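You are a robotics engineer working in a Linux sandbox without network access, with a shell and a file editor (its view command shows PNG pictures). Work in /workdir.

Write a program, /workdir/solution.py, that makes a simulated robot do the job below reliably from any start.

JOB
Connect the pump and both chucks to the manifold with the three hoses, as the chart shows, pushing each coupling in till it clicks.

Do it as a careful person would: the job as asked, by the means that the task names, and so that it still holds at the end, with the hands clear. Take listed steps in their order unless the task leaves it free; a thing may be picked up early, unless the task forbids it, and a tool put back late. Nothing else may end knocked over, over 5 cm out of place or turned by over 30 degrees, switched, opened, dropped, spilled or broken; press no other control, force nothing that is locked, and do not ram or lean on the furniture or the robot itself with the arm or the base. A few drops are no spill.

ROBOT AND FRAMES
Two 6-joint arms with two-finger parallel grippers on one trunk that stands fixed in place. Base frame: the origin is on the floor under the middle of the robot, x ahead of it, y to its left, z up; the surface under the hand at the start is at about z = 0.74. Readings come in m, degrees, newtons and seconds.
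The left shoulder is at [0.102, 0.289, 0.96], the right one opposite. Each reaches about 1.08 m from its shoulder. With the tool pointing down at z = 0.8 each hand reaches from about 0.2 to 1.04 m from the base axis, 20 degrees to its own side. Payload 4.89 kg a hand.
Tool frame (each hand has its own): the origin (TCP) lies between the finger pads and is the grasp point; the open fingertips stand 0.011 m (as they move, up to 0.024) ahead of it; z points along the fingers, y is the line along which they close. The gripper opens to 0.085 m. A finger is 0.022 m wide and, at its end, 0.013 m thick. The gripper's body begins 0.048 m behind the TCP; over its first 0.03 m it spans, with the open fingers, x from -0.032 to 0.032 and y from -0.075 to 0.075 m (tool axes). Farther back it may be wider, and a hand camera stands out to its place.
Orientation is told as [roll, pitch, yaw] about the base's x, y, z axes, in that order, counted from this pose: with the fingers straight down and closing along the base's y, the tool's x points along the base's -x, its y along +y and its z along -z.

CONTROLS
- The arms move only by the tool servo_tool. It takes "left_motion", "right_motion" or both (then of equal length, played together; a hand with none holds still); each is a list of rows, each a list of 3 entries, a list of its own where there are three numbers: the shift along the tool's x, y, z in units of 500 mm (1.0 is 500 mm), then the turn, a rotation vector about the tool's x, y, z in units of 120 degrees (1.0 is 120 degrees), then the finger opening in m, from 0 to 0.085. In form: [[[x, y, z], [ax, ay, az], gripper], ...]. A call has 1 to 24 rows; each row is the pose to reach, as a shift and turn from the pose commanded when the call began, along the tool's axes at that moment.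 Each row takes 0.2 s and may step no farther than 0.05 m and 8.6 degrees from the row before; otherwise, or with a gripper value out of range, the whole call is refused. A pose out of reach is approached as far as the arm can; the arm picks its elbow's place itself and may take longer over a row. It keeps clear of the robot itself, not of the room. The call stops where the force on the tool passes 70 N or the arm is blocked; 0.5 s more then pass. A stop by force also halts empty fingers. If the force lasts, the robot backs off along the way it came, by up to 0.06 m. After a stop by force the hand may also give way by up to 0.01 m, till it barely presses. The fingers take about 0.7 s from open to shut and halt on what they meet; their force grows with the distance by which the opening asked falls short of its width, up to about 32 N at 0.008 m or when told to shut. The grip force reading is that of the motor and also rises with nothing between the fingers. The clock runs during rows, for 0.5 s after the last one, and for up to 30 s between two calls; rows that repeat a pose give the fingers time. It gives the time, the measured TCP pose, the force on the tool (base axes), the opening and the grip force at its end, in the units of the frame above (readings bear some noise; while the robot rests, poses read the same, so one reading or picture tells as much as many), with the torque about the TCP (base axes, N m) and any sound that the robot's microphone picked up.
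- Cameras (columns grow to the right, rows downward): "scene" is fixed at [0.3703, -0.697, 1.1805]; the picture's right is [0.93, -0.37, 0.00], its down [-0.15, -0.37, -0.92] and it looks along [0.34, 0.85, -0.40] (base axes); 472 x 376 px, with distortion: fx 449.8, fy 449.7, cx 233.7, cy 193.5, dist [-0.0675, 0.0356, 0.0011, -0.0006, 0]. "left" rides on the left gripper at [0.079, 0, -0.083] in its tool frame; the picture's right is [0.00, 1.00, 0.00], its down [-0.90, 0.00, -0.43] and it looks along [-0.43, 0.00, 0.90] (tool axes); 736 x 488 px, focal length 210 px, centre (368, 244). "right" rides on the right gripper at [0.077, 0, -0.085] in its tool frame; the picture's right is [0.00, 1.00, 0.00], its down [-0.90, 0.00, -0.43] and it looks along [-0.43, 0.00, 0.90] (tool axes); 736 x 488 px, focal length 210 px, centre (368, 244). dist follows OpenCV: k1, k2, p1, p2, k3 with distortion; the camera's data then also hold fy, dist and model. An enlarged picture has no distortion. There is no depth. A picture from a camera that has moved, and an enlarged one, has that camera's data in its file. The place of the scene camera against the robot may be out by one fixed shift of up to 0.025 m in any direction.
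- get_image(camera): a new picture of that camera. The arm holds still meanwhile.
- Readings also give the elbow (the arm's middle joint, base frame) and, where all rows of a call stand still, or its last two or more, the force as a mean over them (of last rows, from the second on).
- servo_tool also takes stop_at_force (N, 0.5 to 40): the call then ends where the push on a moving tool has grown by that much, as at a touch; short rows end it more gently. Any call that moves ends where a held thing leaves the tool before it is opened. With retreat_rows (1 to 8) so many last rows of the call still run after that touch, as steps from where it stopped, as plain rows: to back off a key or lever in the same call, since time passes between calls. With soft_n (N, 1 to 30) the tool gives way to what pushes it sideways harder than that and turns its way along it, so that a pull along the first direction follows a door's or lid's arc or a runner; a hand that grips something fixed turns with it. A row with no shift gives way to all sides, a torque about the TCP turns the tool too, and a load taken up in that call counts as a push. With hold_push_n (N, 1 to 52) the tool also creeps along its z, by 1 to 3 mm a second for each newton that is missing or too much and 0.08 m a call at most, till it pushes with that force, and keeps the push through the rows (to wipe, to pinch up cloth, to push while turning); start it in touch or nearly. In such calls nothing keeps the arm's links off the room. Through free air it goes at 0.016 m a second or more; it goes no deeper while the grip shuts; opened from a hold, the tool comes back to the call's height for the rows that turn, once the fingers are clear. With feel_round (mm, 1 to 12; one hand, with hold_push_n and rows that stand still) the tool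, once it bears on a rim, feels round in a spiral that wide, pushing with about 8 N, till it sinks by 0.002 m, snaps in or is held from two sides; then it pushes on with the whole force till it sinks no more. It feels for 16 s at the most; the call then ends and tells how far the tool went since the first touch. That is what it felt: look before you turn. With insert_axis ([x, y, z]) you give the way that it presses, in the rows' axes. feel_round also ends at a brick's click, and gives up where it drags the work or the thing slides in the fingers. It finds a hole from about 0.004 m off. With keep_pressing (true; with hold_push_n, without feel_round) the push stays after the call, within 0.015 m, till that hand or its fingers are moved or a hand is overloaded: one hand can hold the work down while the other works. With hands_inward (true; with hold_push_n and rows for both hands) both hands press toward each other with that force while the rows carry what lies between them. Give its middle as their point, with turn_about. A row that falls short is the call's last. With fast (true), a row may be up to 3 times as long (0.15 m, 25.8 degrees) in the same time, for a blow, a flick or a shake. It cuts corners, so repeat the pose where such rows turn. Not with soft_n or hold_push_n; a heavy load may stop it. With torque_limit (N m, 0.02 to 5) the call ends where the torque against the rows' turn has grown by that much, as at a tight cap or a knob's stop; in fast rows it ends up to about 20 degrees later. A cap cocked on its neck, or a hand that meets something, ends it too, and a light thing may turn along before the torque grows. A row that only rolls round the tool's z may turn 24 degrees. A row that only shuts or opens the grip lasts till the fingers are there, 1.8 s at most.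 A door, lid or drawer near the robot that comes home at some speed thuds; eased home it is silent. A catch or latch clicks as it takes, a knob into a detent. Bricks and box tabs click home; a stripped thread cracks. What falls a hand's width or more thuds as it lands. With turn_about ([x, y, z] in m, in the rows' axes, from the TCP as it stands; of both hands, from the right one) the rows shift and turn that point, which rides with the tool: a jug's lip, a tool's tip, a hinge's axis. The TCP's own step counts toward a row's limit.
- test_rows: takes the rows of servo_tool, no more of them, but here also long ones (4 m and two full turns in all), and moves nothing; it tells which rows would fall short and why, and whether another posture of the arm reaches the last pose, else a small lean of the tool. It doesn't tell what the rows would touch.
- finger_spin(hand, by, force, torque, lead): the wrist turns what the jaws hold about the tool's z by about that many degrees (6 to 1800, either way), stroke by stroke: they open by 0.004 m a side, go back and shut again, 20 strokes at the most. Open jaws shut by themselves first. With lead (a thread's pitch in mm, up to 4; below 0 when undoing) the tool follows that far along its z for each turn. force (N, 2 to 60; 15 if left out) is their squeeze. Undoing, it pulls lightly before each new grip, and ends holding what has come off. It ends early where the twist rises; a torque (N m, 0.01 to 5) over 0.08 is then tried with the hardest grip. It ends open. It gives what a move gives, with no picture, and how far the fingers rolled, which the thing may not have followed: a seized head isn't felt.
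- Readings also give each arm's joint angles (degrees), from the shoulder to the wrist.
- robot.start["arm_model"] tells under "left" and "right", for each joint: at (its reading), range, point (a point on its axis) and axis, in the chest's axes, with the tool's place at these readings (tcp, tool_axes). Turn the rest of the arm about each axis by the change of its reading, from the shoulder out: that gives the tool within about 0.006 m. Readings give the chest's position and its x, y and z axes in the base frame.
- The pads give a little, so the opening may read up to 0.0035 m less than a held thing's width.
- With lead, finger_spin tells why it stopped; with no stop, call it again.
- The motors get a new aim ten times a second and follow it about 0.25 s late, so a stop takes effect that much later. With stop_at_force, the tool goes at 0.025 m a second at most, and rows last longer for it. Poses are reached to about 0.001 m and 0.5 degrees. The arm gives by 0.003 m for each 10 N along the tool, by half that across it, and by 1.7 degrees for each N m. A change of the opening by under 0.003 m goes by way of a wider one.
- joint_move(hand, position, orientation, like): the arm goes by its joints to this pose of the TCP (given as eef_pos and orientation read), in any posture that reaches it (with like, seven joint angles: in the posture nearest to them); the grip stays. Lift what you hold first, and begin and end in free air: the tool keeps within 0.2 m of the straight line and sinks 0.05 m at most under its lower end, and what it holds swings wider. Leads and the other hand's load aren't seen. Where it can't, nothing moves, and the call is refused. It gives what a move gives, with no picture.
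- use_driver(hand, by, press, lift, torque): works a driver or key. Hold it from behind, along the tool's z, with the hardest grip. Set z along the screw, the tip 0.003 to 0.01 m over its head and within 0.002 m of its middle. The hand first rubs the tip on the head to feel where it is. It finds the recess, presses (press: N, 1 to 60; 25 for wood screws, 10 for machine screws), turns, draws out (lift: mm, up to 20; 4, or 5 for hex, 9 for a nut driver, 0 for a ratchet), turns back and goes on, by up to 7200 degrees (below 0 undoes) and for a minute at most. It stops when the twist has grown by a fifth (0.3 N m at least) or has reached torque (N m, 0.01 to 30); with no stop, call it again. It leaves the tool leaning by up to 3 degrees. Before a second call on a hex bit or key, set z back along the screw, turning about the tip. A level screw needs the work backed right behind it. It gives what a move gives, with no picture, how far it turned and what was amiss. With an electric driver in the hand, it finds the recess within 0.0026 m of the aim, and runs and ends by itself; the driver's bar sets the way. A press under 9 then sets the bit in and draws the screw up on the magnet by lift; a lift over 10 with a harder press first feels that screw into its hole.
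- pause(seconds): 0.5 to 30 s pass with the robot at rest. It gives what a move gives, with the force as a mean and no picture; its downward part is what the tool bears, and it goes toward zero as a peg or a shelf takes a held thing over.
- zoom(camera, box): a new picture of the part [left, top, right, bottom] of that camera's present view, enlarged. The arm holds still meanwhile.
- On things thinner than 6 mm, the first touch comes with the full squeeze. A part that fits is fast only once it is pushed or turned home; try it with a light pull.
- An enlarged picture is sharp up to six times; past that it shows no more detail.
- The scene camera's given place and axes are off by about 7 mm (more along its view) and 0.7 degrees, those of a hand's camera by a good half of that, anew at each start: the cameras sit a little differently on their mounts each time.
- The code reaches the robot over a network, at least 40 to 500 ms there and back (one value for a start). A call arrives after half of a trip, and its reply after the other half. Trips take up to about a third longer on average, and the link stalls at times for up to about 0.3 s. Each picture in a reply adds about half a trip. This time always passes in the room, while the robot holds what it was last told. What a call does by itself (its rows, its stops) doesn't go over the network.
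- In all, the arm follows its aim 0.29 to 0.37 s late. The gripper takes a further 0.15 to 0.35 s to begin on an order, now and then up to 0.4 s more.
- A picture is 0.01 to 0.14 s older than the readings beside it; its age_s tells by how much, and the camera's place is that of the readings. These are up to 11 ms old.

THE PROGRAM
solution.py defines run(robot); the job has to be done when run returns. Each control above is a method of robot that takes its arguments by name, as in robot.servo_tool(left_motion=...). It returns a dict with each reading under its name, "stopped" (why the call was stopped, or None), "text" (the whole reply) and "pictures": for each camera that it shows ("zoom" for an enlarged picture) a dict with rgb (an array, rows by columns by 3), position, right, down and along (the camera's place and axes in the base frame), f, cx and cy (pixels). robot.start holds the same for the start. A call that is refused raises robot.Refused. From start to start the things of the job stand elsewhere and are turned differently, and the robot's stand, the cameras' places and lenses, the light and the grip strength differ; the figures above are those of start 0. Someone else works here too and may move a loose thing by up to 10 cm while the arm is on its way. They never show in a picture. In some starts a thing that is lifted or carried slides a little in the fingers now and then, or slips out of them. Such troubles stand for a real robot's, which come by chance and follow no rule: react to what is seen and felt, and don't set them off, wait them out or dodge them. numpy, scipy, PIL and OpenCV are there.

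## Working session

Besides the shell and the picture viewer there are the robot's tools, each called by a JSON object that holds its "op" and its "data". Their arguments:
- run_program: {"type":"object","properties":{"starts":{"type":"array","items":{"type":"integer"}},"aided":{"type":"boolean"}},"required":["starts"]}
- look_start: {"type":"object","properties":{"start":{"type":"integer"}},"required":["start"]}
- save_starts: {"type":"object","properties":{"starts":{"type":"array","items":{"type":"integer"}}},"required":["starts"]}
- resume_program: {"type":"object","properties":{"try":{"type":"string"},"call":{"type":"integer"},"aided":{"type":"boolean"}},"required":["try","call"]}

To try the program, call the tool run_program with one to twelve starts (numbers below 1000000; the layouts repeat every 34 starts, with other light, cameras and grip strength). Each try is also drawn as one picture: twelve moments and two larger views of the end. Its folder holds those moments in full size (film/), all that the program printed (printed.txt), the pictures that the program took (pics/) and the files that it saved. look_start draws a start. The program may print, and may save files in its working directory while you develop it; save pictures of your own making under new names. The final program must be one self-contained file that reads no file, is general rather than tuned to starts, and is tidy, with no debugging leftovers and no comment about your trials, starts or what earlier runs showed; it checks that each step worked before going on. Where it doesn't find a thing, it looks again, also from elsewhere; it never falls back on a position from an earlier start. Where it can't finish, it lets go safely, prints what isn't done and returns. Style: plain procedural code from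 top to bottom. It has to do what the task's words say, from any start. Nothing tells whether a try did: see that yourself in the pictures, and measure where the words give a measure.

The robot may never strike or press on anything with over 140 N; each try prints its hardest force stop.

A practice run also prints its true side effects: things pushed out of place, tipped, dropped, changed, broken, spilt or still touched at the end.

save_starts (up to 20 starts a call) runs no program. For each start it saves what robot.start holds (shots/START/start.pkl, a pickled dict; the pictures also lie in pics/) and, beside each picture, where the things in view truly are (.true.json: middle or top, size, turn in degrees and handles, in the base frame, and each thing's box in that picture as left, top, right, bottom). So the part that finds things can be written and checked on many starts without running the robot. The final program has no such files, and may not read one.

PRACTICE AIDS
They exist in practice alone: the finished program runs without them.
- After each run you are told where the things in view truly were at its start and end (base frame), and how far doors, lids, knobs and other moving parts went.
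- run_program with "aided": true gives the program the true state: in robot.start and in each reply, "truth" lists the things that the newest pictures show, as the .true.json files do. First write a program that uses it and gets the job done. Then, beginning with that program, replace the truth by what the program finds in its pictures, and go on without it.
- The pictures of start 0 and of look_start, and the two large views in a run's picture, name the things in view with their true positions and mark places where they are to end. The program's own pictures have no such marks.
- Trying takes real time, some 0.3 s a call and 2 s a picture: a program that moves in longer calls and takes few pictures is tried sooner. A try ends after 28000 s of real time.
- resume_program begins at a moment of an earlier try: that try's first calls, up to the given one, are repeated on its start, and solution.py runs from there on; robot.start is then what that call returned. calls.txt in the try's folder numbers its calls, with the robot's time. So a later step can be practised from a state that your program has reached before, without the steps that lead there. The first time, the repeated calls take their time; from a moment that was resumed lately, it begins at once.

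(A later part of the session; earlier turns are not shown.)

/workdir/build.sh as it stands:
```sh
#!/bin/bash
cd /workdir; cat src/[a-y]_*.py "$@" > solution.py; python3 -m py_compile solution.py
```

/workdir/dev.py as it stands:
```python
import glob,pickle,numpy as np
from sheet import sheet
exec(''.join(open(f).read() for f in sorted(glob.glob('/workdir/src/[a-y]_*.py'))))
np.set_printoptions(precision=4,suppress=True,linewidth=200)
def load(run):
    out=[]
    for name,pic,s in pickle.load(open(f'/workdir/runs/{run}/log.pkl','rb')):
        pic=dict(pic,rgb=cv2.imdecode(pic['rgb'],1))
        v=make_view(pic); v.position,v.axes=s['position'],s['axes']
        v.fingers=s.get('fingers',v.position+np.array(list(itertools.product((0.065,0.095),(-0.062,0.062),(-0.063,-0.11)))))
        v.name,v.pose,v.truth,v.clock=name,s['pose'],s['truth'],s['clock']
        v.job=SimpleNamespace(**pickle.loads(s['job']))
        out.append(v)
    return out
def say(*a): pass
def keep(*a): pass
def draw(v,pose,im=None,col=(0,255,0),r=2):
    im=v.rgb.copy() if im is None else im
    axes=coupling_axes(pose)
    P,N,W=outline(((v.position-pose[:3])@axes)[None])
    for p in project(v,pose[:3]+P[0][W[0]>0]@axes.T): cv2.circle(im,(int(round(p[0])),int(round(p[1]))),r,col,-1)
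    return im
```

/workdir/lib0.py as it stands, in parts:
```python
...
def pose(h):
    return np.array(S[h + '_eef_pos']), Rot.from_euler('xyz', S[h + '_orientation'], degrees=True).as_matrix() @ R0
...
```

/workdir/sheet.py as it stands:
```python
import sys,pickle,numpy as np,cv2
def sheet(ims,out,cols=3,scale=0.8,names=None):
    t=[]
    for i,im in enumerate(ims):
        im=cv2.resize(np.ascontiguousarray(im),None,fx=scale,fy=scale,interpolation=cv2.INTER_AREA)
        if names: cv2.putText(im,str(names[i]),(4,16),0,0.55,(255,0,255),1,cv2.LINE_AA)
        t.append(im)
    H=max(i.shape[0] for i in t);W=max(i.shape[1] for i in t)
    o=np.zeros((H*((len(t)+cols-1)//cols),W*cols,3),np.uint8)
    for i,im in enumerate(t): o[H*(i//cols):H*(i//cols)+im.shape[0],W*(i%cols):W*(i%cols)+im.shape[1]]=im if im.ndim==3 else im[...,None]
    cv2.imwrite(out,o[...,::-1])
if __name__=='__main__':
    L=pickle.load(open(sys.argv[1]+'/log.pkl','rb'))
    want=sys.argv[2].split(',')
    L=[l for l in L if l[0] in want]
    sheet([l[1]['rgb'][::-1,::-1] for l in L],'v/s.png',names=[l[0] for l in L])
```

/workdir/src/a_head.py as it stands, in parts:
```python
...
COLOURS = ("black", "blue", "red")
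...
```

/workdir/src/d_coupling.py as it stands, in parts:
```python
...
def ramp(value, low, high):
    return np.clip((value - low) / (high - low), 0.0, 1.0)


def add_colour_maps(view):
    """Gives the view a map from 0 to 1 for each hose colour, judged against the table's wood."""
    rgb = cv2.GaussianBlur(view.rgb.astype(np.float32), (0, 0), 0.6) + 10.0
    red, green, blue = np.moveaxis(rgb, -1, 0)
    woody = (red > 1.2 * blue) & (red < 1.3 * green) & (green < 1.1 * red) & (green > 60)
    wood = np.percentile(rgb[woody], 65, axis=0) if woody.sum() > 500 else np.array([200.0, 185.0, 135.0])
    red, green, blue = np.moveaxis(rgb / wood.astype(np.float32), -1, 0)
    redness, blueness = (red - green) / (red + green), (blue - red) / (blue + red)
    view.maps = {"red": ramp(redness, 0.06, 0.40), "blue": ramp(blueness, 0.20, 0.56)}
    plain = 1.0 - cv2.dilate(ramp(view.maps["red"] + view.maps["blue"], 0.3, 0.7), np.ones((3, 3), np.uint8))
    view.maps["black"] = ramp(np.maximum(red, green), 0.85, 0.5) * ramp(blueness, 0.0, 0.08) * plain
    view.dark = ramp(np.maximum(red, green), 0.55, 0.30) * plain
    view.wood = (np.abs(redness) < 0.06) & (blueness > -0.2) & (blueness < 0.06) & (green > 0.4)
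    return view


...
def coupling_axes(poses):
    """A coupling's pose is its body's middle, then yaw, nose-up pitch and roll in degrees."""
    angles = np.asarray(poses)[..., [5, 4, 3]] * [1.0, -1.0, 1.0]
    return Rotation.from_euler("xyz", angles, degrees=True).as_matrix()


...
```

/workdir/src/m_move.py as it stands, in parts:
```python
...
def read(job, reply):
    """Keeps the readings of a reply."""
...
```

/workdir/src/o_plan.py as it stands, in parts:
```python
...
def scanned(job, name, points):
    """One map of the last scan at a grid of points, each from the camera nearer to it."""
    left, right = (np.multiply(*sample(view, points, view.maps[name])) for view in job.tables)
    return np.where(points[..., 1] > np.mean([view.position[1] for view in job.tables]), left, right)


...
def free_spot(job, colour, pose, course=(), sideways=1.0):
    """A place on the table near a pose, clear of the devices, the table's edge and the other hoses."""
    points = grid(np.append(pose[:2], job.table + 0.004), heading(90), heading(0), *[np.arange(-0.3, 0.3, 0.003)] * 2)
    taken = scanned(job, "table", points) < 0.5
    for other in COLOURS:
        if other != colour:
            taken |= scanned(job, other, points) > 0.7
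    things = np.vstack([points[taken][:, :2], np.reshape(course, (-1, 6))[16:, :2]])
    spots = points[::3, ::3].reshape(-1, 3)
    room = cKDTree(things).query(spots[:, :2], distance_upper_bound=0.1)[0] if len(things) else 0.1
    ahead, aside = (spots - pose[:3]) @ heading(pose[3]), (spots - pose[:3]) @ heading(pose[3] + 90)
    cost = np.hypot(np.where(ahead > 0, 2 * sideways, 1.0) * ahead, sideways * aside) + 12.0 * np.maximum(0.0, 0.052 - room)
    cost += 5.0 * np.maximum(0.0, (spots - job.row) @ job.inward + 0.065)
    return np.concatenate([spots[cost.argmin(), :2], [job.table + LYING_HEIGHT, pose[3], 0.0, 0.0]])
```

View /workdir/v/s.png

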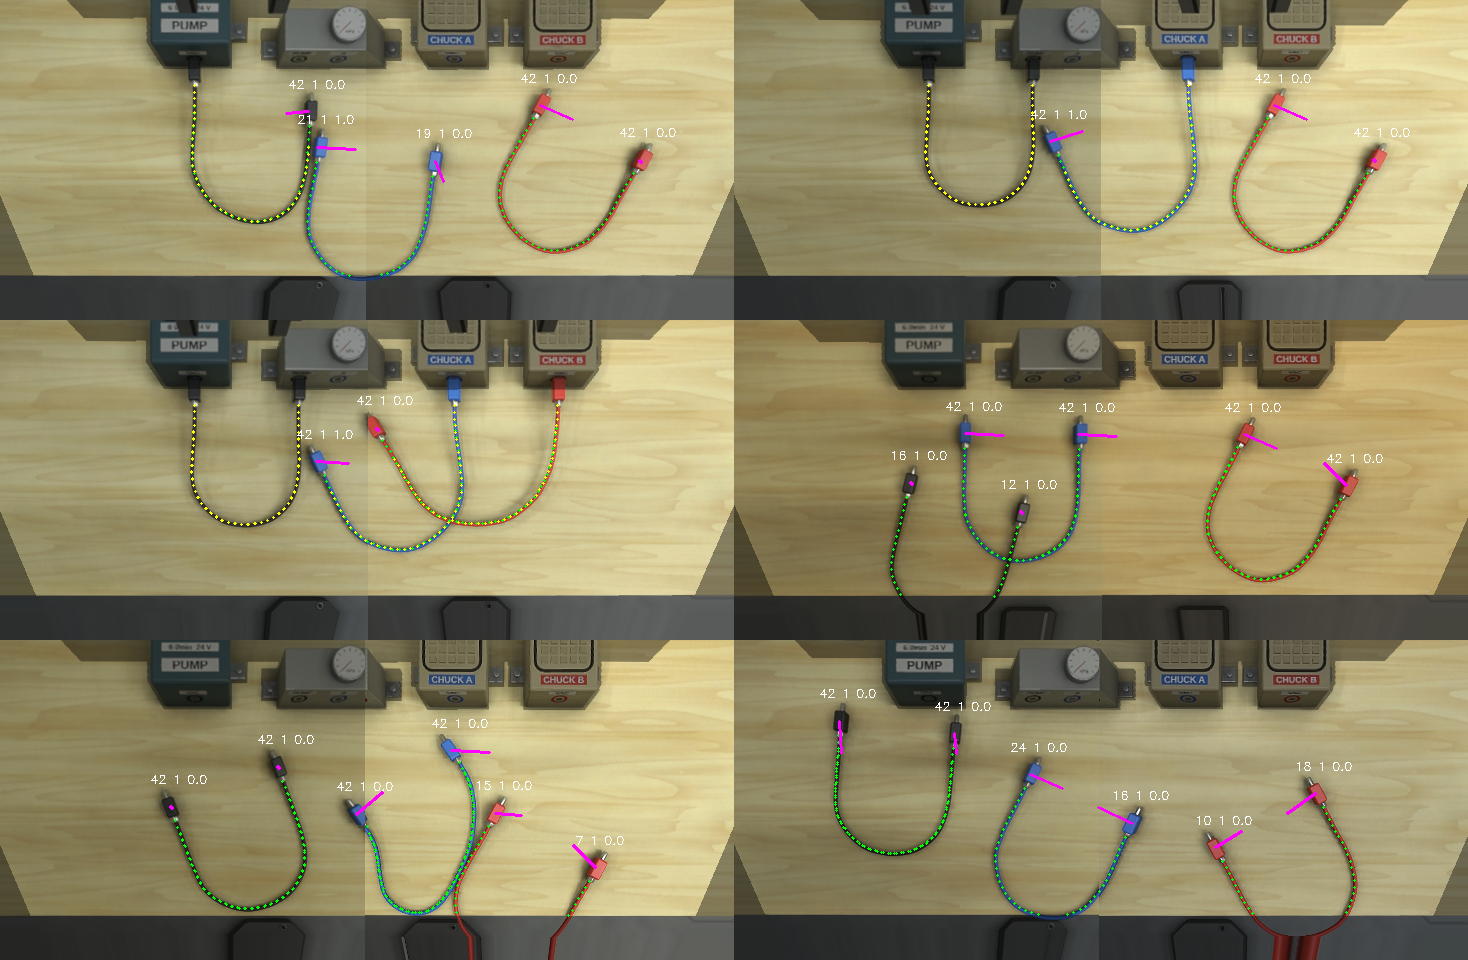

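```bash
cd /workdir && cat > t11.py <<'E'
from dev import *
ims=[]
for run,i in (('009_start1',5),('009_start8',0),('009_start14',1)):
    v=[v for v in load(run) if v.name=='scan'][i]; add_colour_maps(v)
    for m in (v.rgb,v.maps['black']*255,v.dark*255):
        ims.append(m.astype(np.uint8)[::-1,::-1][20:460,60:660])
sheet(ims,'v/s.png',cols=3,scale=0.9)
E
python3 t11.py
```

```text
(no output)
```

View /workdir/v/s.png

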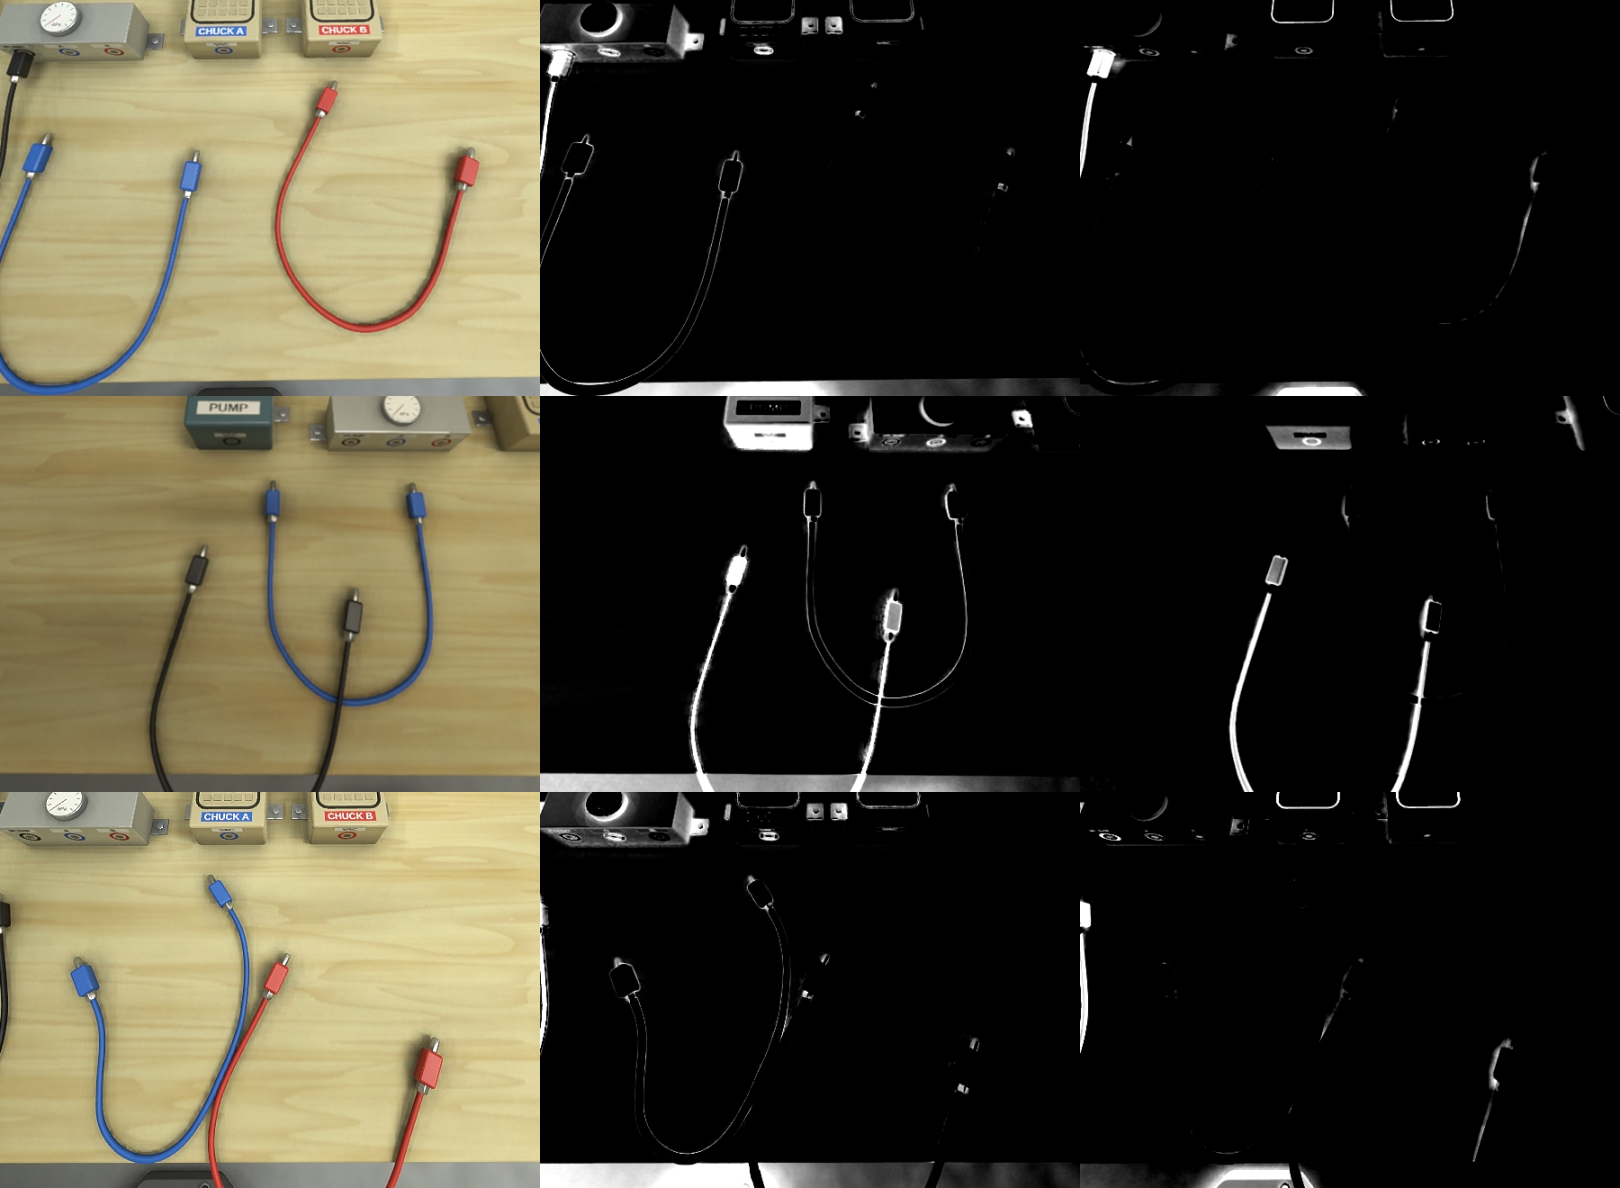

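```bash
cd /workdir && python3 - <<'E'
s=open('src/d_coupling.py').read()
s=s.replace('''    view.maps["black"] = ramp(np.maximum(red, green), 0.85, 0.5) * ramp(blueness, 0.0, 0.08) * plain
''','''    grey = ramp(np.maximum(red, green), 0.85, 0.5) * ramp(blueness, 0.0, 0.08) * plain
    view.maps["black"] = cv2.morphologyEx(grey, cv2.MORPH_OPEN, np.ones((3, 3), np.uint8))
''')
open('src/d_coupling.py','w').write(s)
s=open('src/o_plan.py').read()
s=s.replace('''    for other in COLOURS:
        if other != colour:
            taken |= scanned(job, other, points) > 0.7
''','''    own = (np.abs((points - pose[:3]) @ coupling_axes(pose))[..., :2] < [0.036, 0.014]).all(-1) & (len(course) > 0)
    for other in COLOURS:
        if other != colour:
            taken |= (scanned(job, other, points) > 0.7) & ~own
''')
open('src/o_plan.py','w').write(s)
E
python3 t10.py >/dev/null; ./build.sh devrun.py
```

```text
(no output)
```

View /workdir/v/s.png

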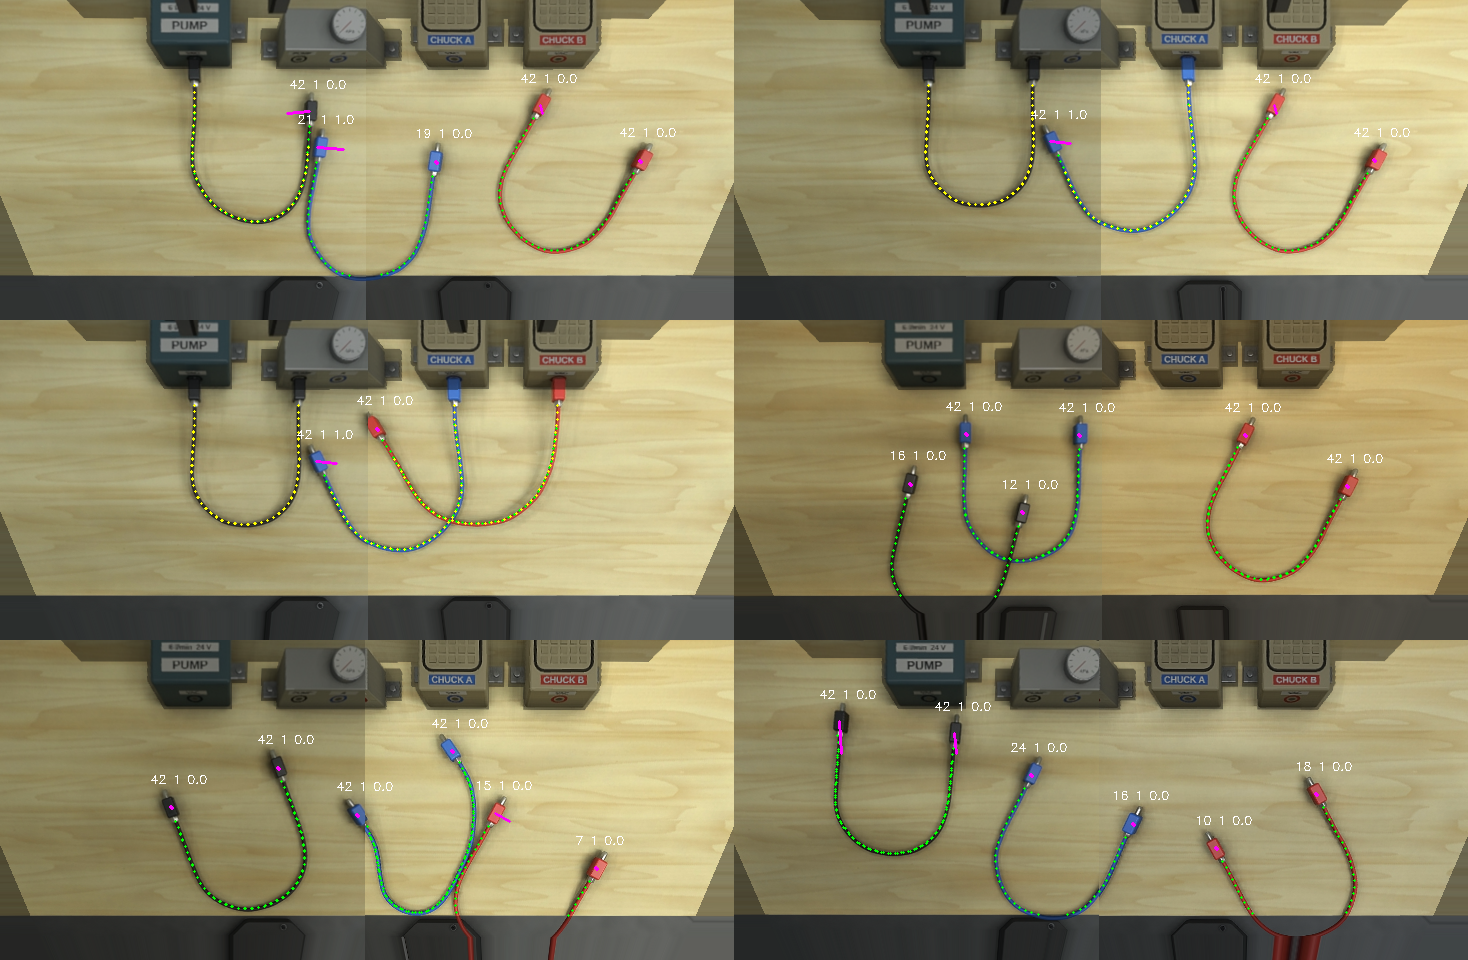

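{"op": "run_program", "data": {"starts": [2,3,4,5,6,7,9,10,13,17,18,19], "aided": true}}

```text
start 2: the program ran to its end; ended at 338 s after 173 calls; force stops 0; side effects: none; picture: runs/010_start2/film.png
truly, at the start (base frame, m): black hose middle [0.632, 0.339, 0.744]; black coupling middle [0.763, 0.417, 0.748], turned -93.0 degrees; black coupling middle [0.754, 0.248, 0.748], turned -93.0 degrees; blue hose middle [0.651, -0.053, 0.744]; blue coupling middle [0.723, 0.082, 0.748], turned -62.0 degrees; blue coupling middle [0.803, -0.068, 0.748], turned -62.0 degrees; red hose middle [0.573, -0.236, 0.744]; red coupling middle [0.693, -0.143, 0.748], turned -86.0 degrees; red coupling middle [0.705, -0.313, 0.748], turned -86.0 degrees
truly, at the end (base frame, m): black hose middle [0.72, 0.241, 0.756]; black coupling middle [0.846, 0.314, 0.772], turned -90.0 degrees; black coupling middle [0.847, 0.169, 0.772], turned -90.0 degrees; blue hose middle [0.722, 0.019, 0.755]; blue coupling middle [0.846, 0.114, 0.772], turned -90.0 degrees; blue coupling middle [0.846, -0.076, 0.772], turned -90.0 degrees; red hose middle [0.733, -0.081, 0.76]; red coupling middle [0.846, 0.059, 0.772], turned -90.0 degrees; red coupling middle [0.846, -0.221, 0.772], turned -91.0 degrees
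All three hoses are connected.

start 3: the program ran to its end; ended at 309 s after 173 calls; force stops 0; side effects: none; picture: runs/010_start3/film.png
truly, at the start (base frame, m): black hose middle [0.696, 0.451, 0.744]; black coupling middle [0.847, 0.471, 0.748], turned -117.0 degrees; black coupling middle [0.771, 0.318, 0.748], turned -116.0 degrees; blue hose middle [0.603, 0.278, 0.744]; blue coupling middle [0.756, 0.272, 0.748], turned -126.0 degrees; blue coupling middle [0.655, 0.135, 0.748], turned -126.0 degrees; red hose middle [0.61, -0.038, 0.744]; red coupling middle [0.757, 0.004, 0.748], turned -108.0 degrees; red coupling middle [0.705, -0.157, 0.748], turned -108.0 degrees
truly, at the end (base frame, m): black hose middle [0.684, 0.276, 0.755]; black coupling middle [0.811, 0.349, 0.772], turned -90.0 degrees; black coupling middle [0.812, 0.204, 0.771], turned -90.0 degrees; blue hose middle [0.688, 0.054, 0.755]; blue coupling middle [0.812, 0.149, 0.771], turned -90.0 degrees; blue coupling middle [0.812, -0.041, 0.772], turned -90.0 degrees; red hose middle [0.7, -0.046, 0.754]; red coupling middle [0.811, 0.094, 0.772], turned -89.0 degrees; red coupling middle [0.811, -0.186, 0.771], turned -90.0 degrees
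All three hoses are connected.

start 4: the program ran to its end; ended at 282 s after 164 calls; force stops 0; side effects: none; picture: runs/010_start4/film.png
truly, at the start (base frame, m): black hose middle [0.713, 0.359, 0.744]; black coupling middle [0.84, 0.445, 0.748], turned -90.0 degrees; black coupling middle [0.84, 0.275, 0.748], turned -90.0 degrees; blue hose middle [0.646, 0.059, 0.744]; blue coupling middle [0.736, 0.182, 0.748], turned -70.0 degrees; blue coupling middle [0.795, 0.022, 0.748], turned -70.0 degrees; red hose middle [0.607, -0.112, 0.744]; red coupling middle [0.753, -0.068, 0.748], turned -107.0 degrees; red coupling middle [0.703, -0.231, 0.748], turned -107.0 degrees
truly, at the end (base frame, m): black hose middle [0.754, 0.276, 0.755]; black coupling middle [0.881, 0.349, 0.772], turned -90.0 degrees; black coupling middle [0.881, 0.204, 0.772], turned -90.0 degrees; blue hose middle [0.757, 0.055, 0.755]; blue coupling middle [0.881, 0.149, 0.772], turned -90.0 degrees; blue coupling middle [0.88, -0.041, 0.772], turned -90.0 degrees; red hose middle [0.769, -0.047, 0.759]; red coupling middle [0.881, 0.094, 0.772], turned -89.0 degrees; red coupling middle [0.883, -0.186, 0.772], turned -90.0 degrees
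All three hoses are connected.

start 5: the program ran to its end; ended at 239 s after 141 calls; force stops 0; side effects: none; picture: runs/010_start5/film.png
truly, at the start (base frame, m): black hose middle [0.597, 0.247, 0.744]; black coupling middle [0.698, 0.362, 0.748], turned -75.0 degrees; black coupling middle [0.742, 0.198, 0.748], turned -75.0 degrees; blue hose middle [0.654, 0.078, 0.744]; blue coupling middle [0.786, 0.154, 0.748], turned -94.0 degrees; blue coupling middle [0.775, -0.016, 0.748], turned -94.0 degrees; red hose middle [0.666, -0.22, 0.744]; red coupling middle [0.799, -0.145, 0.748], turned -94.0 degrees; red coupling middle [0.785, -0.314, 0.748], turned -94.0 degrees
truly, at the end (base frame, m): black hose middle [0.72, 0.242, 0.756]; black coupling middle [0.847, 0.314, 0.772], turned -90.0 degrees; black coupling middle [0.846, 0.169, 0.772], turned -90.0 degrees; blue hose middle [0.722, 0.019, 0.755]; blue coupling middle [0.846, 0.114, 0.772], turned -90.0 degrees; blue coupling middle [0.846, -0.076, 0.772], turned -90.0 degrees; red hose middle [0.734, -0.081, 0.76]; red coupling middle [0.846, 0.059, 0.772], turned -89.0 degrees; red coupling middle [0.846, -0.221, 0.772], turned -90.0 degrees
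All three hoses are connected.

start 6: the program ran to its end; ended at 248 s after 141 calls; force stops 0; side effects: none; picture: runs/010_start6/film.png
truly, at the start (base frame, m): black hose middle [0.652, 0.508, 0.744]; black coupling middle [0.798, 0.554, 0.748], turned -106.0 degrees; black coupling middle [0.749, 0.391, 0.748], turned -106.0 degrees; blue hose middle [0.633, 0.178, 0.744]; blue coupling middle [0.753, 0.272, 0.748], turned -86.0 degrees; blue coupling middle [0.766, 0.102, 0.748], turned -86.0 degrees; red hose middle [0.727, -0.18, 0.744]; red coupling middle [0.798, -0.045, 0.748], turned -62.0 degrees; red coupling middle [0.879, -0.195, 0.748], turned -61.0 degrees
truly, at the end (base frame, m): black hose middle [0.719, 0.382, 0.756]; black coupling middle [0.846, 0.455, 0.772], turned -90.0 degrees; black coupling middle [0.846, 0.31, 0.772], turned -90.0 degrees; blue hose middle [0.722, 0.16, 0.755]; blue coupling middle [0.845, 0.255, 0.772], turned -90.0 degrees; blue coupling middle [0.846, 0.065, 0.772], turned -90.0 degrees; red hose middle [0.734, 0.061, 0.76]; red coupling middle [0.846, 0.2, 0.772], turned -89.0 degrees; red coupling middle [0.846, -0.08, 0.772], turned -90.0 degrees
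All three hoses are connected.

start 7: the program ran to its end; ended at 233 s after 141 calls; force stops 0; side effects: none; picture: runs/010_start7/film.png
truly, at the start (base frame, m): black hose middle [0.708, 0.38, 0.744]; black coupling middle [0.826, 0.477, 0.748], turned -84.0 degrees; black coupling middle [0.842, 0.307, 0.748], turned -84.0 degrees; blue hose middle [0.694, 0.074, 0.744]; blue coupling middle [0.813, 0.169, 0.748], turned -85.0 degrees; blue coupling middle [0.827, 0.0, 0.748], turned -85.0 degrees; red hose middle [0.618, -0.113, 0.744]; red coupling middle [0.77, -0.129, 0.748], turned -130.0 degrees; red coupling middle [0.661, -0.259, 0.748], turned -130.0 degrees
truly, at the end (base frame, m): black hose middle [0.755, 0.276, 0.756]; black coupling middle [0.882, 0.349, 0.772], turned -90.0 degrees; black coupling middle [0.881, 0.204, 0.772], turned -90.0 degrees; blue hose middle [0.757, 0.055, 0.755]; blue coupling middle [0.881, 0.149, 0.772], turned -90.0 degrees; blue coupling middle [0.882, -0.041, 0.772], turned -91.0 degrees; red hose middle [0.769, -0.046, 0.759]; red coupling middle [0.88, 0.094, 0.772], turned -90.0 degrees; red coupling middle [0.881, -0.186, 0.772], turned -90.0 degrees
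All three hoses are connected.

start 9: the program ran to its end; ended at 234 s after 141 calls; force stops 0; side effects: none; picture: runs/010_start9/film.png
truly, at the start (base frame, m): black hose middle [0.658, 0.274, 0.745]; black coupling middle [0.81, 0.265, 0.748], turned -127.0 degrees; black coupling middle [0.707, 0.129, 0.749], turned -128.0 degrees; blue hose middle [0.652, 0.102, 0.744]; blue coupling middle [0.804, 0.116, 0.748], turned -118.0 degrees; blue coupling middle [0.724, -0.033, 0.748], turned -118.0 degrees; red hose middle [0.721, -0.35, 0.744]; red coupling middle [0.785, -0.211, 0.748], turned -59.0 degrees; red coupling middle [0.874, -0.356, 0.748], turned -59.0 degrees
truly, at the end (base frame, m): black hose middle [0.755, 0.207, 0.756]; black coupling middle [0.881, 0.278, 0.772], turned -90.0 degrees; black coupling middle [0.882, 0.133, 0.772], turned -90.0 degrees; blue hose middle [0.757, -0.016, 0.755]; blue coupling middle [0.881, 0.078, 0.772], turned -90.0 degrees; blue coupling middle [0.881, -0.112, 0.772], turned -90.0 degrees; red hose middle [0.769, -0.116, 0.76]; red coupling middle [0.881, 0.023, 0.772], turned -90.0 degrees; red coupling middle [0.881, -0.257, 0.772], turned -90.0 degrees
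All three hoses are connected.

start 10: the program ran to its end; ended at 253 s after 155 calls; force stops 0; side effects: none; picture: runs/010_start10/film.png
truly, at the start (base frame, m): black hose middle [0.584, 0.151, 0.746]; black coupling middle [0.663, 0.289, 0.748], turned -60.0 degrees; black coupling middle [0.728, 0.133, 0.749], turned -60.0 degrees; blue hose middle [0.642, 0.033, 0.744]; blue coupling middle [0.795, 0.027, 0.748], turned -124.0 degrees; blue coupling middle [0.695, -0.11, 0.748], turned -126.0 degrees; red hose middle [0.647, -0.238, 0.744]; red coupling middle [0.789, -0.18, 0.748], turned -102.0 degrees; red coupling middle [0.755, -0.347, 0.748], turned -102.0 degrees
truly, at the end (base frame, m): black hose middle [0.719, 0.171, 0.756]; black coupling middle [0.846, 0.243, 0.772], turned -90.0 degrees; black coupling middle [0.845, 0.098, 0.772], turned -90.0 degrees; blue hose middle [0.722, -0.051, 0.755]; blue coupling middle [0.846, 0.043, 0.772], turned -90.0 degrees; blue coupling middle [0.846, -0.147, 0.772], turned -90.0 degrees; red hose middle [0.734, -0.152, 0.76]; red coupling middle [0.847, -0.012, 0.772], turned -90.0 degrees; red coupling middle [0.846, -0.292, 0.772], turned -90.0 degrees
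All three hoses are connected.

start 13: the program ran to its end; ended at 345 s after 167 calls; force stops 0; side effects: none; picture: runs/010_start13/film.png
truly, at the start (base frame, m): black hose middle [0.719, 0.324, 0.744]; black coupling middle [0.871, 0.341, 0.748], turned -117.0 degrees; black coupling middle [0.793, 0.19, 0.748], turned -117.0 degrees; blue hose middle [0.629, -0.076, 0.744]; blue coupling middle [0.747, 0.022, 0.748], turned -84.0 degrees; blue coupling middle [0.764, -0.147, 0.748], turned -84.0 degrees; red hose middle [0.498, -0.282, 0.741]; red coupling middle [0.641, -0.229, 0.748], turned -104.0 degrees; red coupling middle [0.6, -0.394, 0.748], turned -104.0 degrees
truly, at the end (base frame, m): black hose middle [0.683, 0.135, 0.756]; black coupling middle [0.81, 0.208, 0.772], turned -90.0 degrees; black coupling middle [0.811, 0.063, 0.772], turned -90.0 degrees; blue hose middle [0.686, -0.087, 0.755]; blue coupling middle [0.81, 0.008, 0.772], turned -90.0 degrees; blue coupling middle [0.81, -0.182, 0.772], turned -90.0 degrees; red hose middle [0.699, -0.187, 0.759]; red coupling middle [0.811, -0.047, 0.772], turned -90.0 degrees; red coupling middle [0.812, -0.327, 0.772], turned -90.0 degrees
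All three hoses are connected.

start 17: the program ran to its end; ended at 318 s after 175 calls; force stops 0; side effects: none; picture: runs/010_start17/film.png
truly, at the start (base frame, m): black hose middle [0.707, 0.332, 0.744]; black coupling middle [0.859, 0.326, 0.748], turned -126.0 degrees; black coupling middle [0.759, 0.189, 0.748], turned -126.0 degrees; blue hose middle [0.619, -0.046, 0.744]; blue coupling middle [0.762, 0.008, 0.748], turned -103.0 degrees; blue coupling middle [0.723, -0.157, 0.748], turned -103.0 degrees; red hose middle [0.553, -0.371, 0.744]; red coupling middle [0.625, -0.236, 0.748], turned -62.0 degrees; red coupling middle [0.705, -0.385, 0.748], turned -62.0 degrees
truly, at the end (base frame, m): black hose middle [0.683, 0.135, 0.756]; black coupling middle [0.81, 0.208, 0.772], turned -90.0 degrees; black coupling middle [0.809, 0.063, 0.772], turned -90.0 degrees; blue hose middle [0.686, -0.087, 0.755]; blue coupling middle [0.809, 0.008, 0.772], turned -90.0 degrees; blue coupling middle [0.811, -0.182, 0.772], turned -90.0 degrees; red hose middle [0.699, -0.187, 0.758]; red coupling middle [0.81, -0.047, 0.772], turned -90.0 degrees; red coupling middle [0.812, -0.327, 0.772], turned -90.0 degrees
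All three hoses are connected.

start 18: the program ran to its end; ended at 250 s after 141 calls; force stops 0; side effects: none; picture: runs/010_start18/film.png
truly, at the start (base frame, m): black hose middle [0.587, 0.14, 0.746]; black coupling middle [0.701, 0.245, 0.748], turned -80.0 degrees; black coupling middle [0.725, 0.076, 0.749], turned -80.0 degrees; blue hose middle [0.605, 0.019, 0.744]; blue coupling middle [0.757, 0.022, 0.748], turned -122.0 degrees; blue coupling middle [0.666, -0.121, 0.748], turned -123.0 degrees; red hose middle [0.514, -0.349, 0.742]; red coupling middle [0.593, -0.218, 0.748], turned -65.0 degrees; red coupling middle [0.664, -0.372, 0.748], turned -65.0 degrees
truly, at the end (base frame, m): black hose middle [0.684, 0.135, 0.756]; black coupling middle [0.811, 0.208, 0.772], turned -90.0 degrees; black coupling middle [0.811, 0.063, 0.772], turned -90.0 degrees; blue hose middle [0.687, -0.087, 0.755]; blue coupling middle [0.811, 0.008, 0.772], turned -90.0 degrees; blue coupling middle [0.811, -0.182, 0.772], turned -90.0 degrees; red hose middle [0.698, -0.187, 0.76]; red coupling middle [0.811, -0.048, 0.772], turned -89.0 degrees; red coupling middle [0.81, -0.327, 0.772], turned -91.0 degrees
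All three hoses are connected.

start 19: the program ran to its end; ended at 262 s after 153 calls; force stops 0; side effects: none; picture: runs/010_start19/film.png
truly, at the start (base frame, m): black hose middle [0.611, 0.198, 0.744]; black coupling middle [0.693, 0.311, 0.748], turned -63.0 degrees; black coupling middle [0.771, 0.159, 0.748], turned -63.0 degrees; blue hose middle [0.566, 0.046, 0.744]; blue coupling middle [0.697, 0.124, 0.748], turned -93.0 degrees; blue coupling middle [0.688, -0.046, 0.748], turned -93.0 degrees; red hose middle [0.546, -0.239, 0.744]; red coupling middle [0.682, -0.17, 0.748], turned -97.0 degrees; red coupling middle [0.662, -0.339, 0.748], turned -97.0 degrees
truly, at the end (base frame, m): black hose middle [0.686, 0.228, 0.756]; black coupling middle [0.809, 0.278, 0.772], turned -90.0 degrees; black coupling middle [0.811, 0.133, 0.772], turned -90.0 degrees; blue hose middle [0.687, -0.017, 0.756]; blue coupling middle [0.81, 0.078, 0.772], turned -90.0 degrees; blue coupling middle [0.811, -0.112, 0.772], turned -90.0 degrees; red hose middle [0.698, -0.117, 0.76]; red coupling middle [0.811, 0.023, 0.772], turned -89.0 degrees; red coupling middle [0.81, -0.257, 0.772], turned -90.0 degrees
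All three hoses are connected.
```

```bash
cd /workdir && cat > odd.py <<'E'
import sys,glob,re
for d in sorted(glob.glob(f'runs/{sys.argv[1]}_*'),key=lambda d:int(d.split('start')[1])):
    try: T=open(d+'/out.txt').read().split('\n')
    except FileNotFoundError: continue
    blocks=[[]]
    for l in T:
        if l.startswith('CONNECT'): blocks.append([])
        blocks[-1].append(l)
    print('==',d,len(blocks)-1,'goes', sum(l.startswith('ports') for l in T),'surveys',T[-2])
    for b in blocks:
        keys=[l.split()[0] for l in b if l.strip() and l.split()[0] not in ('seen','order','plug','ports','END')]
        if keys not in ([],['CONNECT','hover','down','closed','carried','held','push','pull']) or any('push' in l and 'snap' not in l for l in b):
            for l in b:
                if l.strip() and l.split()[0] not in ('seen','order','plug','ports','END') or ' False ' in l and 'plug' in l: print(re.sub(r' +',' ',l)[:int(sys.argv[2]) if len(sys.argv)>2 else 170])
E
python3 odd.py 010
```

```text
== runs/010_start2 8 goes 1 surveys END t=337.9 call=173
CONNECT manifold PUMP left [ 0.7487 0.2483 0.7491 -1.2968 0. 0. ] True t=48.7 call=26
 hover [ 0.7485 0.2478 -2.2538] 0.74 [-0.0001 -0.0005 -0.957 ] {} TRUE[-1. 0.5 -1.1 -0.7 0. 0. ]
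 down 0.0025 [-0.8 -0.4 0.2]
 closed 0.0168 [0.02 0.08 0.06]
 carried 0.0173 [ 1.1 0.2 -1.1] None None
 held [(([ 0. , -0.0046, 18.2109]), 0.47), (([ 0.0034, -0.0075, 25.9403]), 0.37)] tip 0.0041 TRUE[ 0.4 0.7 -6. 0.2 20.9 0. ]
 LAY [ 0.7905 0.1673 0.7491 -0.2 0. 0. ]
 carried 0.0173 [-0.9 -1.3 0.6] None None
 plug manifold PUMP False 0.33 0.32 [ 0.0031 -0. 0. -0.2116 0.1468 0. ]
CONNECT manifold PUMP left [0.792 0.1639 0.7491 3.9097 0. 0. ] True t=121.8 call=63
 hover [0.7917 0.164 4.4049] 0.76 [-0.0004 0.0001 0.4953] {} TRUE[-0.1 0.5 -1.1 -0.4 0. 0. ]
 down -0.0020 [-0.4 -0.4 -0.1]
 closed 0.0167 [ 0.07 -0.02 -0.25]
 carried 0.0 [ 0.3 0.1 -0.4] None None
CONNECT manifold A left [ 0.7178 0.0789 0.7491 28.7936 0. 0. ] True t=181.7 call=94
 hover [ 0.7183 0.0788 28.2859] 0.92 [ 0.0005 -0.0001 -0.5076] {} TRUE[-1. 0.1 -1.1 -0.3 0. 0. ]
 down -0.0022 [ 0.3 0.4 -0.3]
 closed 0.0172 [-0.07 0.12 0.21]
 carried 0.0172 [-0.6 0.4 0.2] None None
 held [(([ 0.0009, -0.001 , 1.0537]), 0.66), (([ 0.0016, -0.0021, 1.1346]), 0.81)] tip -0.0016 TRUE[-0.4 0.2 -0.5 0.1 -0.1 0. ]
 push 0.0107 [-1.5 0.3 -0.1] True None 0.0172
 feel -0.0019 [-8.76 1.07 0.32] stopped in row 4 (left hand): it sank and bears again, or is held from two sides; the commanded pose is now the measured one snap 0.0169
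 pull 0.0024 [ 8.88 -0.02 -3.14]
== runs/010_start3 8 goes 1 surveys END t=309.3 call=173
CONNECT chuck B right [ 0.7019 -0.1542 0.7486 -35.2119 0. 0. ] True t=80.1 call=45
 hover [ 0.701 -0.1539 -35.8055] 0.94 [-0.0009 0.0004 -0.5936] {} TRUE[-0.4 0.6 -0.6 0.8 0. 0. ]
 down -0.0005 [-0.4 0.2 0.4]
 closed 0.0168 [-0.07 -0.03 0.23]
 carried 0.0171 [-0.1 -0.5 -0.1] None None
 held [(([-0.0003, -0.0027, 18.8509]), 0.6), (([ 0.0005, -0.0035, 19.8491]), 0.73)] tip 0.0060 TRUE[ 0.6 -0.4 -3.8 0.1 18. 0. ]
 LAY [ 0.7527 -0.1896 0.7486 -0.1464 0. 0. ]
 carried 0.0171 [0.8 1.2 0.5] None None
CONNECT chuck B right [ 0.7667 -0.1649 0.7486 -29.0211 0. 0. ] True t=109.3 call=61
 hover [ 0.7658 -0.1646 -28.3778] 0.94 [-0.0009 0.0003 0.6433] {} TRUE[-0.5 0.8 -0.6 -0.6 0. 0. ]
 down 0.0004 [-0.2 0.9 -0.3]
 closed 0.0171 [0.02 0.2 0.38]
 carried 0.0171 [ 0.8 -0.3 -0.3] None None
 held [(([ 0.001 , -0.0019, 15.9433]), 0.75), (([ 0.002 , -0.0028, 17.2238]), 0.77)] tip 0.0058 TRUE[ 1. -0.2 -2.3 0. 15.1 0. ]
 LAY [ 0.7517 -0.1868 0.7486 0. 0. 0. ]
 carried 0.0171 [ 0.9 0.3 -0.7] None None
== runs/010_start4 7 goes 1 surveys END t=282.2 call=164
CONNECT chuck B right [ 0.8712 -0.1856 0.7715 -2.5509 -1.5264 0. ] False t=237.8 call=146
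 plug chuck B False 0.86 1.00 [-0.0045 0.0006 -0.0002 0.0175 -0.5144 0. ]
 down 0.0005 [ 0. -0.2 -0.3]
 closed 0.0172 [-0.04 -0.58 0.12]
 push -0.0005 [-1. 0.8 0.6] True None 0.0168
 feel -0.0004 [-8.02 -0.84 -0.07] None None 0.0168
 pull 0.0006 [ 8.28 -1.65 0. ]
== runs/010_start5 6 goes 1 surveys END t=239.3 call=141
== runs/010_start6 6 goes 1 surveys END t=248.2 call=141
== runs/010_start7 6 goes 1 surveys END t=232.8 call=141
== runs/010_start9 6 goes 1 surveys END t=234.0 call=141
== runs/010_start10 7 goes 1 surveys END t=252.6 call=155
CONNECT manifold PUMP left [ 0.7629 0.0811 0.7483 -8.4737 0. 0. ] True t=104.1 call=64
 hover [ 0.7628 0.0808 -7.8579] 0.79 [-0.0001 -0.0003 0.6159] {'blue': 1.0} TRUE[-0.2 0.1 -0.3 -0.1 0. 0. ]
DRAW black left [ 0.7628 0.0808 0.7483 -7.8579 0. 0. ] 10 [ 0.6447 0.1097 0.7438 -27.4258 0. 0. ] to [ 0.7391 0.1089 0.7483 -7.8579 0. 0. ] 0.0 t=111.7 call=68
 down 0.0001 [ 0.8 -0.7 -0.3]
 hose 0.0052
== runs/010_start13 8 goes 1 surveys END t=344.4 call=167
CONNECT chuck A right [ 0.7575 -0.1471 0.7483 6.126 0. 0. ] True t=89.3 call=45
 hover [ 0.7577 -0.1479 5.8962] 0.92 [ 0.0001 -0.0008 -0.2298] {} TRUE[ 0.9 -0.7 -0.3 -0.9 0. 0. ]
 down -0.0023 [ 0.7 -0.5 1.3]
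 closed 0.0172 [-0.14 0.63 1.4 ]
 carried 0.017 [ 0.1 0. -0.6] None None
 held [(([ 0.0007, -0.0005, 6.4573]), 0.68), (([ 0.0029, -0.0021, 8.5178]), 0.77)] tip 0.0020 TRUE[ 0.7 -0.3 0.1 0.2 5.8 0. ]
 LAY [ 0.7537 -0.1848 0.7483 -0.2179 0. 0. ]
 carried 0.017 [ 0. -0.3 0.6] None None
CONNECT pump left [ 0.8031 0.2852 0.7483 16.735 0. 0. ] True t=201.3 call=99
DRAW black left [ 0.8031 0.2852 0.7483 16.735 0. 0. ] 2 [0.7627 0.2776 0.7438 9.964 0. 0. ] to [ 0.7551 0.2822 0.7483 16.735 0. 0. ] 0.0 t=201.3 call=99
 down -0.0005 [0.5 0.3 0.2]
 hose 0.005
== runs/010_start17 9 goes 1 surveys END t=317.9 call=175
CONNECT manifold A left [ 0.7549 0.0097 0.7487 -11.6409 0. 0. ] True t=44.6 call=26
 hover [ 0.7559 0.0093 -13.6969] 0.90 [ 0.001 -0.0003 -2.056 ] {} TRUE[-0.2 0.1 -0.7 0.7 0. 0. ]
 down -0.0019 [ 0.5 -0.4 0.1]
 closed 0.0172 [ 0.23 -0.09 0.06]
 !!STOP t=61.0 call=33 stopped in row 5 (left hand): the held thing left the tool; the commanded pose is now the measured one
 carried 0.0 [ 0.1 -0.5 0.2] stopped in row 5 (left hand): the held thing left the tool; the commanded pose is now the measured one None
CONNECT manifold PUMP left [ 0.7541 0.1937 0.7487 -34.1243 0. 0. ] True t=137.6 call=76
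 hover [ 0.7543 0.1925 -36.5759] 0.71 [ 0.0001 -0.0012 -2.4516] {} TRUE[-0.5 0.4 -0.7 0.6 0. 0. ]
 down 0.0006 [-0.2 -0.3 0.5]
 closed 0.0171 [-0.03 0.25 0.1 ]
 !!STOP t=153.0 call=83 stopped in row 8 (left hand): the held thing left the tool; the commanded pose is now the measured one
 carried 0.0 [ 0.2 1.4 -0.1] stopped in row 8 (left hand): the held thing left the tool; the commanded pose is now the measured one None
CONNECT pump left [0.8074 0.2835 0.7487 8.5472 0. 0. ] True t=192.6 call=107
DRAW black left [0.8074 0.2835 0.7487 8.5472 0. 0. ] 2 [ 0.7665 0.2776 0.7442 11.6805 0. 0. ] to [0.7504 0.2805 0.7487 8.5472 0. 0. ] 0.0 t=192.6 call=107
 down 0.0001 [ 0.2 0.3 -0.4]
 hose 0.0054
== runs/010_start18 6 goes 1 surveys END t=249.7 call=141
== runs/010_start19 7 goes 1 surveys END t=262.4 call=153
CONNECT manifold A left [ 0.6952 0.1208 0.7488 34.4045 0. 0. ] True t=142.3 call=83
 hover [ 0.6955 0.1211 34.8532] 0.96 [0.0003 0.0003 0.4487] {'black': 0.3} TRUE[ 0.1 0.3 -0.8 -0.9 0. 0. ]
 down -0.0004 [-1. -0.4 -0.1]
 closed 0.017 [0.22 0.06 0. ]
 !!STOP t=156.9 call=90 stopped in row 8 (left hand): the held thing left the tool; the commanded pose is now the measured one
 carried 0.0 [-0.2 1.5 0.2] stopped in row 8 (left hand): the held thing left the tool; the commanded pose is now the measured one None
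```

```bash
cd /workdir && cat > seat.py <<'E'
from dev import *
import sys
for run in sys.argv[1:]:
    L=[v for v in load(run) if v.name=='scan'][::2]; job=L[-1].job
    print(run,end=' ')
    for p in job.ports:
        g=[]
        for v in L:
            for t in v.truth:
                if t['name']==p.colour+' coupling' and abs(t['centre'][1]-p.middle[1])<0.005 and t['centre'][2]>0.765: g.append('%.0f'%(1000*(p.middle[0]-0.0085-t['centre'][0])))
        print(p.name[-4:],''.join(g),end=' | ')
    print()
E
python3 seat.py 010_start{2,3,4,5,17,19}; grep -A8 "CONNECT chuck B" runs/010_start4/out.txt | cut -c1-150 | head -9; sed -n 26,46p runs/010_start5/calls.txt | cut -c1-200; grep -h "^  pull" runs/010_*/out.txt | awk '{print $2}' | sort | tr '\n' ' '
```

```text
010_start2 pump 2222222 | PUMP 11111 | ld A 2222 | ld B 22 | ck A 222 | ck B 1 | 
010_start3 pump 1 | PUMP 00 | ld A 000 | ld B 11111111 | ck A 1111 | ck B 22222 | 
010_start4 pump 333333 | PUMP 2222222 | ld A 22222222 | ld B 22222 | ck A 3333 | ck B 44-0 | 
010_start5 pump 1111 | PUMP 111 | ld A 111111 | ld B 11 | ck A 11111 | ck B 1 | 
010_start17 pump 333 | PUMP 33333 | ld A 33333333 | ld B 22 | ck A 2222222 | ck B 1 | 
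010_start19 pump 3333333 | PUMP 111111 | ld A 222 | ld B 11 | ck A 11111 | ck B 2 | 
CONNECT chuck B right [  0.7055  -0.1987   0.7483 -65.9205   0.       0.    ] True t=199.2 call=121
  hover [  0.7061  -0.1989 -65.7952] 0.90 [ 0.0006 -0.0002  0.1253] {} TRUE[ 0.3 -0.2 -0.3 -0.2  0.   0. ]
  down 0.0021 [0.1 0.  0. ]
  closed 0.0172 [0.12 0.   0.07]
  carried 0.0172 [ 0.6  1.3 -0.5] None None
  held [(([ 0.0006, -0.0011,  1.108 ]), 0.83), (([ 0.0009, -0.0012,  1.847 ]), 0.81)] tip -0.0006 TRUE[ 0.1 -0.1  0.2 -0.1  0.2  0. ]
  push -0.0013 [ 0.4 -0.2  0.1] True snap 0.0172
  pull 0.0058 [ 6.11  2.61 -2.01]
  plug pump True 0.48 0.99 [-0.0028  0.001   0.0001  1.9913  5.4171  0.    ]
26 44.3 s zoom
27 50.1 s servo_tool
28 51.6 s servo_tool
29 51.7 s zoom
30 53.6 s servo_tool
31 56.2 s servo_tool
32 58.0 s servo_tool
33 59.9 s servo_tool
34 61.5 s servo_tool
35 61.6 s zoom
36 64.0 s servo_tool
37 65.0 s servo_tool
38 68.3 s servo_tool
39 70.1 s servo_tool
40 71.1 s servo_tool
41 73.3 s servo_tool
42 74.5 s servo_tool
43 77.5 s servo_tool
44 77.6 s zoom
45 77.9 s zoom
46 82.6 s servo_tool
0.0006 0.0011 0.0013 0.0013 0.0014 0.0014 0.0014 0.0015 0.0016 0.0016 0.0016 0.0016 0.0017 0.0018 0.0018 0.0018 0.0018 0.0018 0.0019 0.0019 0.0019 0.0020 0.0020 0.0020 0.0021 0.0021 0.0021 0.0021 0.0021 0.0021 0.0021 0.0021 0.0021 0.0021 0.0022 0.0022 0.0022 0.0023 0.0023 0.0023 0.0023 0.0024 0.0024 0.0024 0.0025 0.0025 0.0025 0.0025 0.0025 0.0026 0.0026 0.0026 0.0026 0.0026 0.0027 0.0027 0.0027 0.0028 0.0028 0.0029 0.0029 0.0030 0.0030 0.0030 0.0030 0.0031 0.0031 0.0032 0.0034 0.0035 0.0036 0.0036 0.0058 
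```

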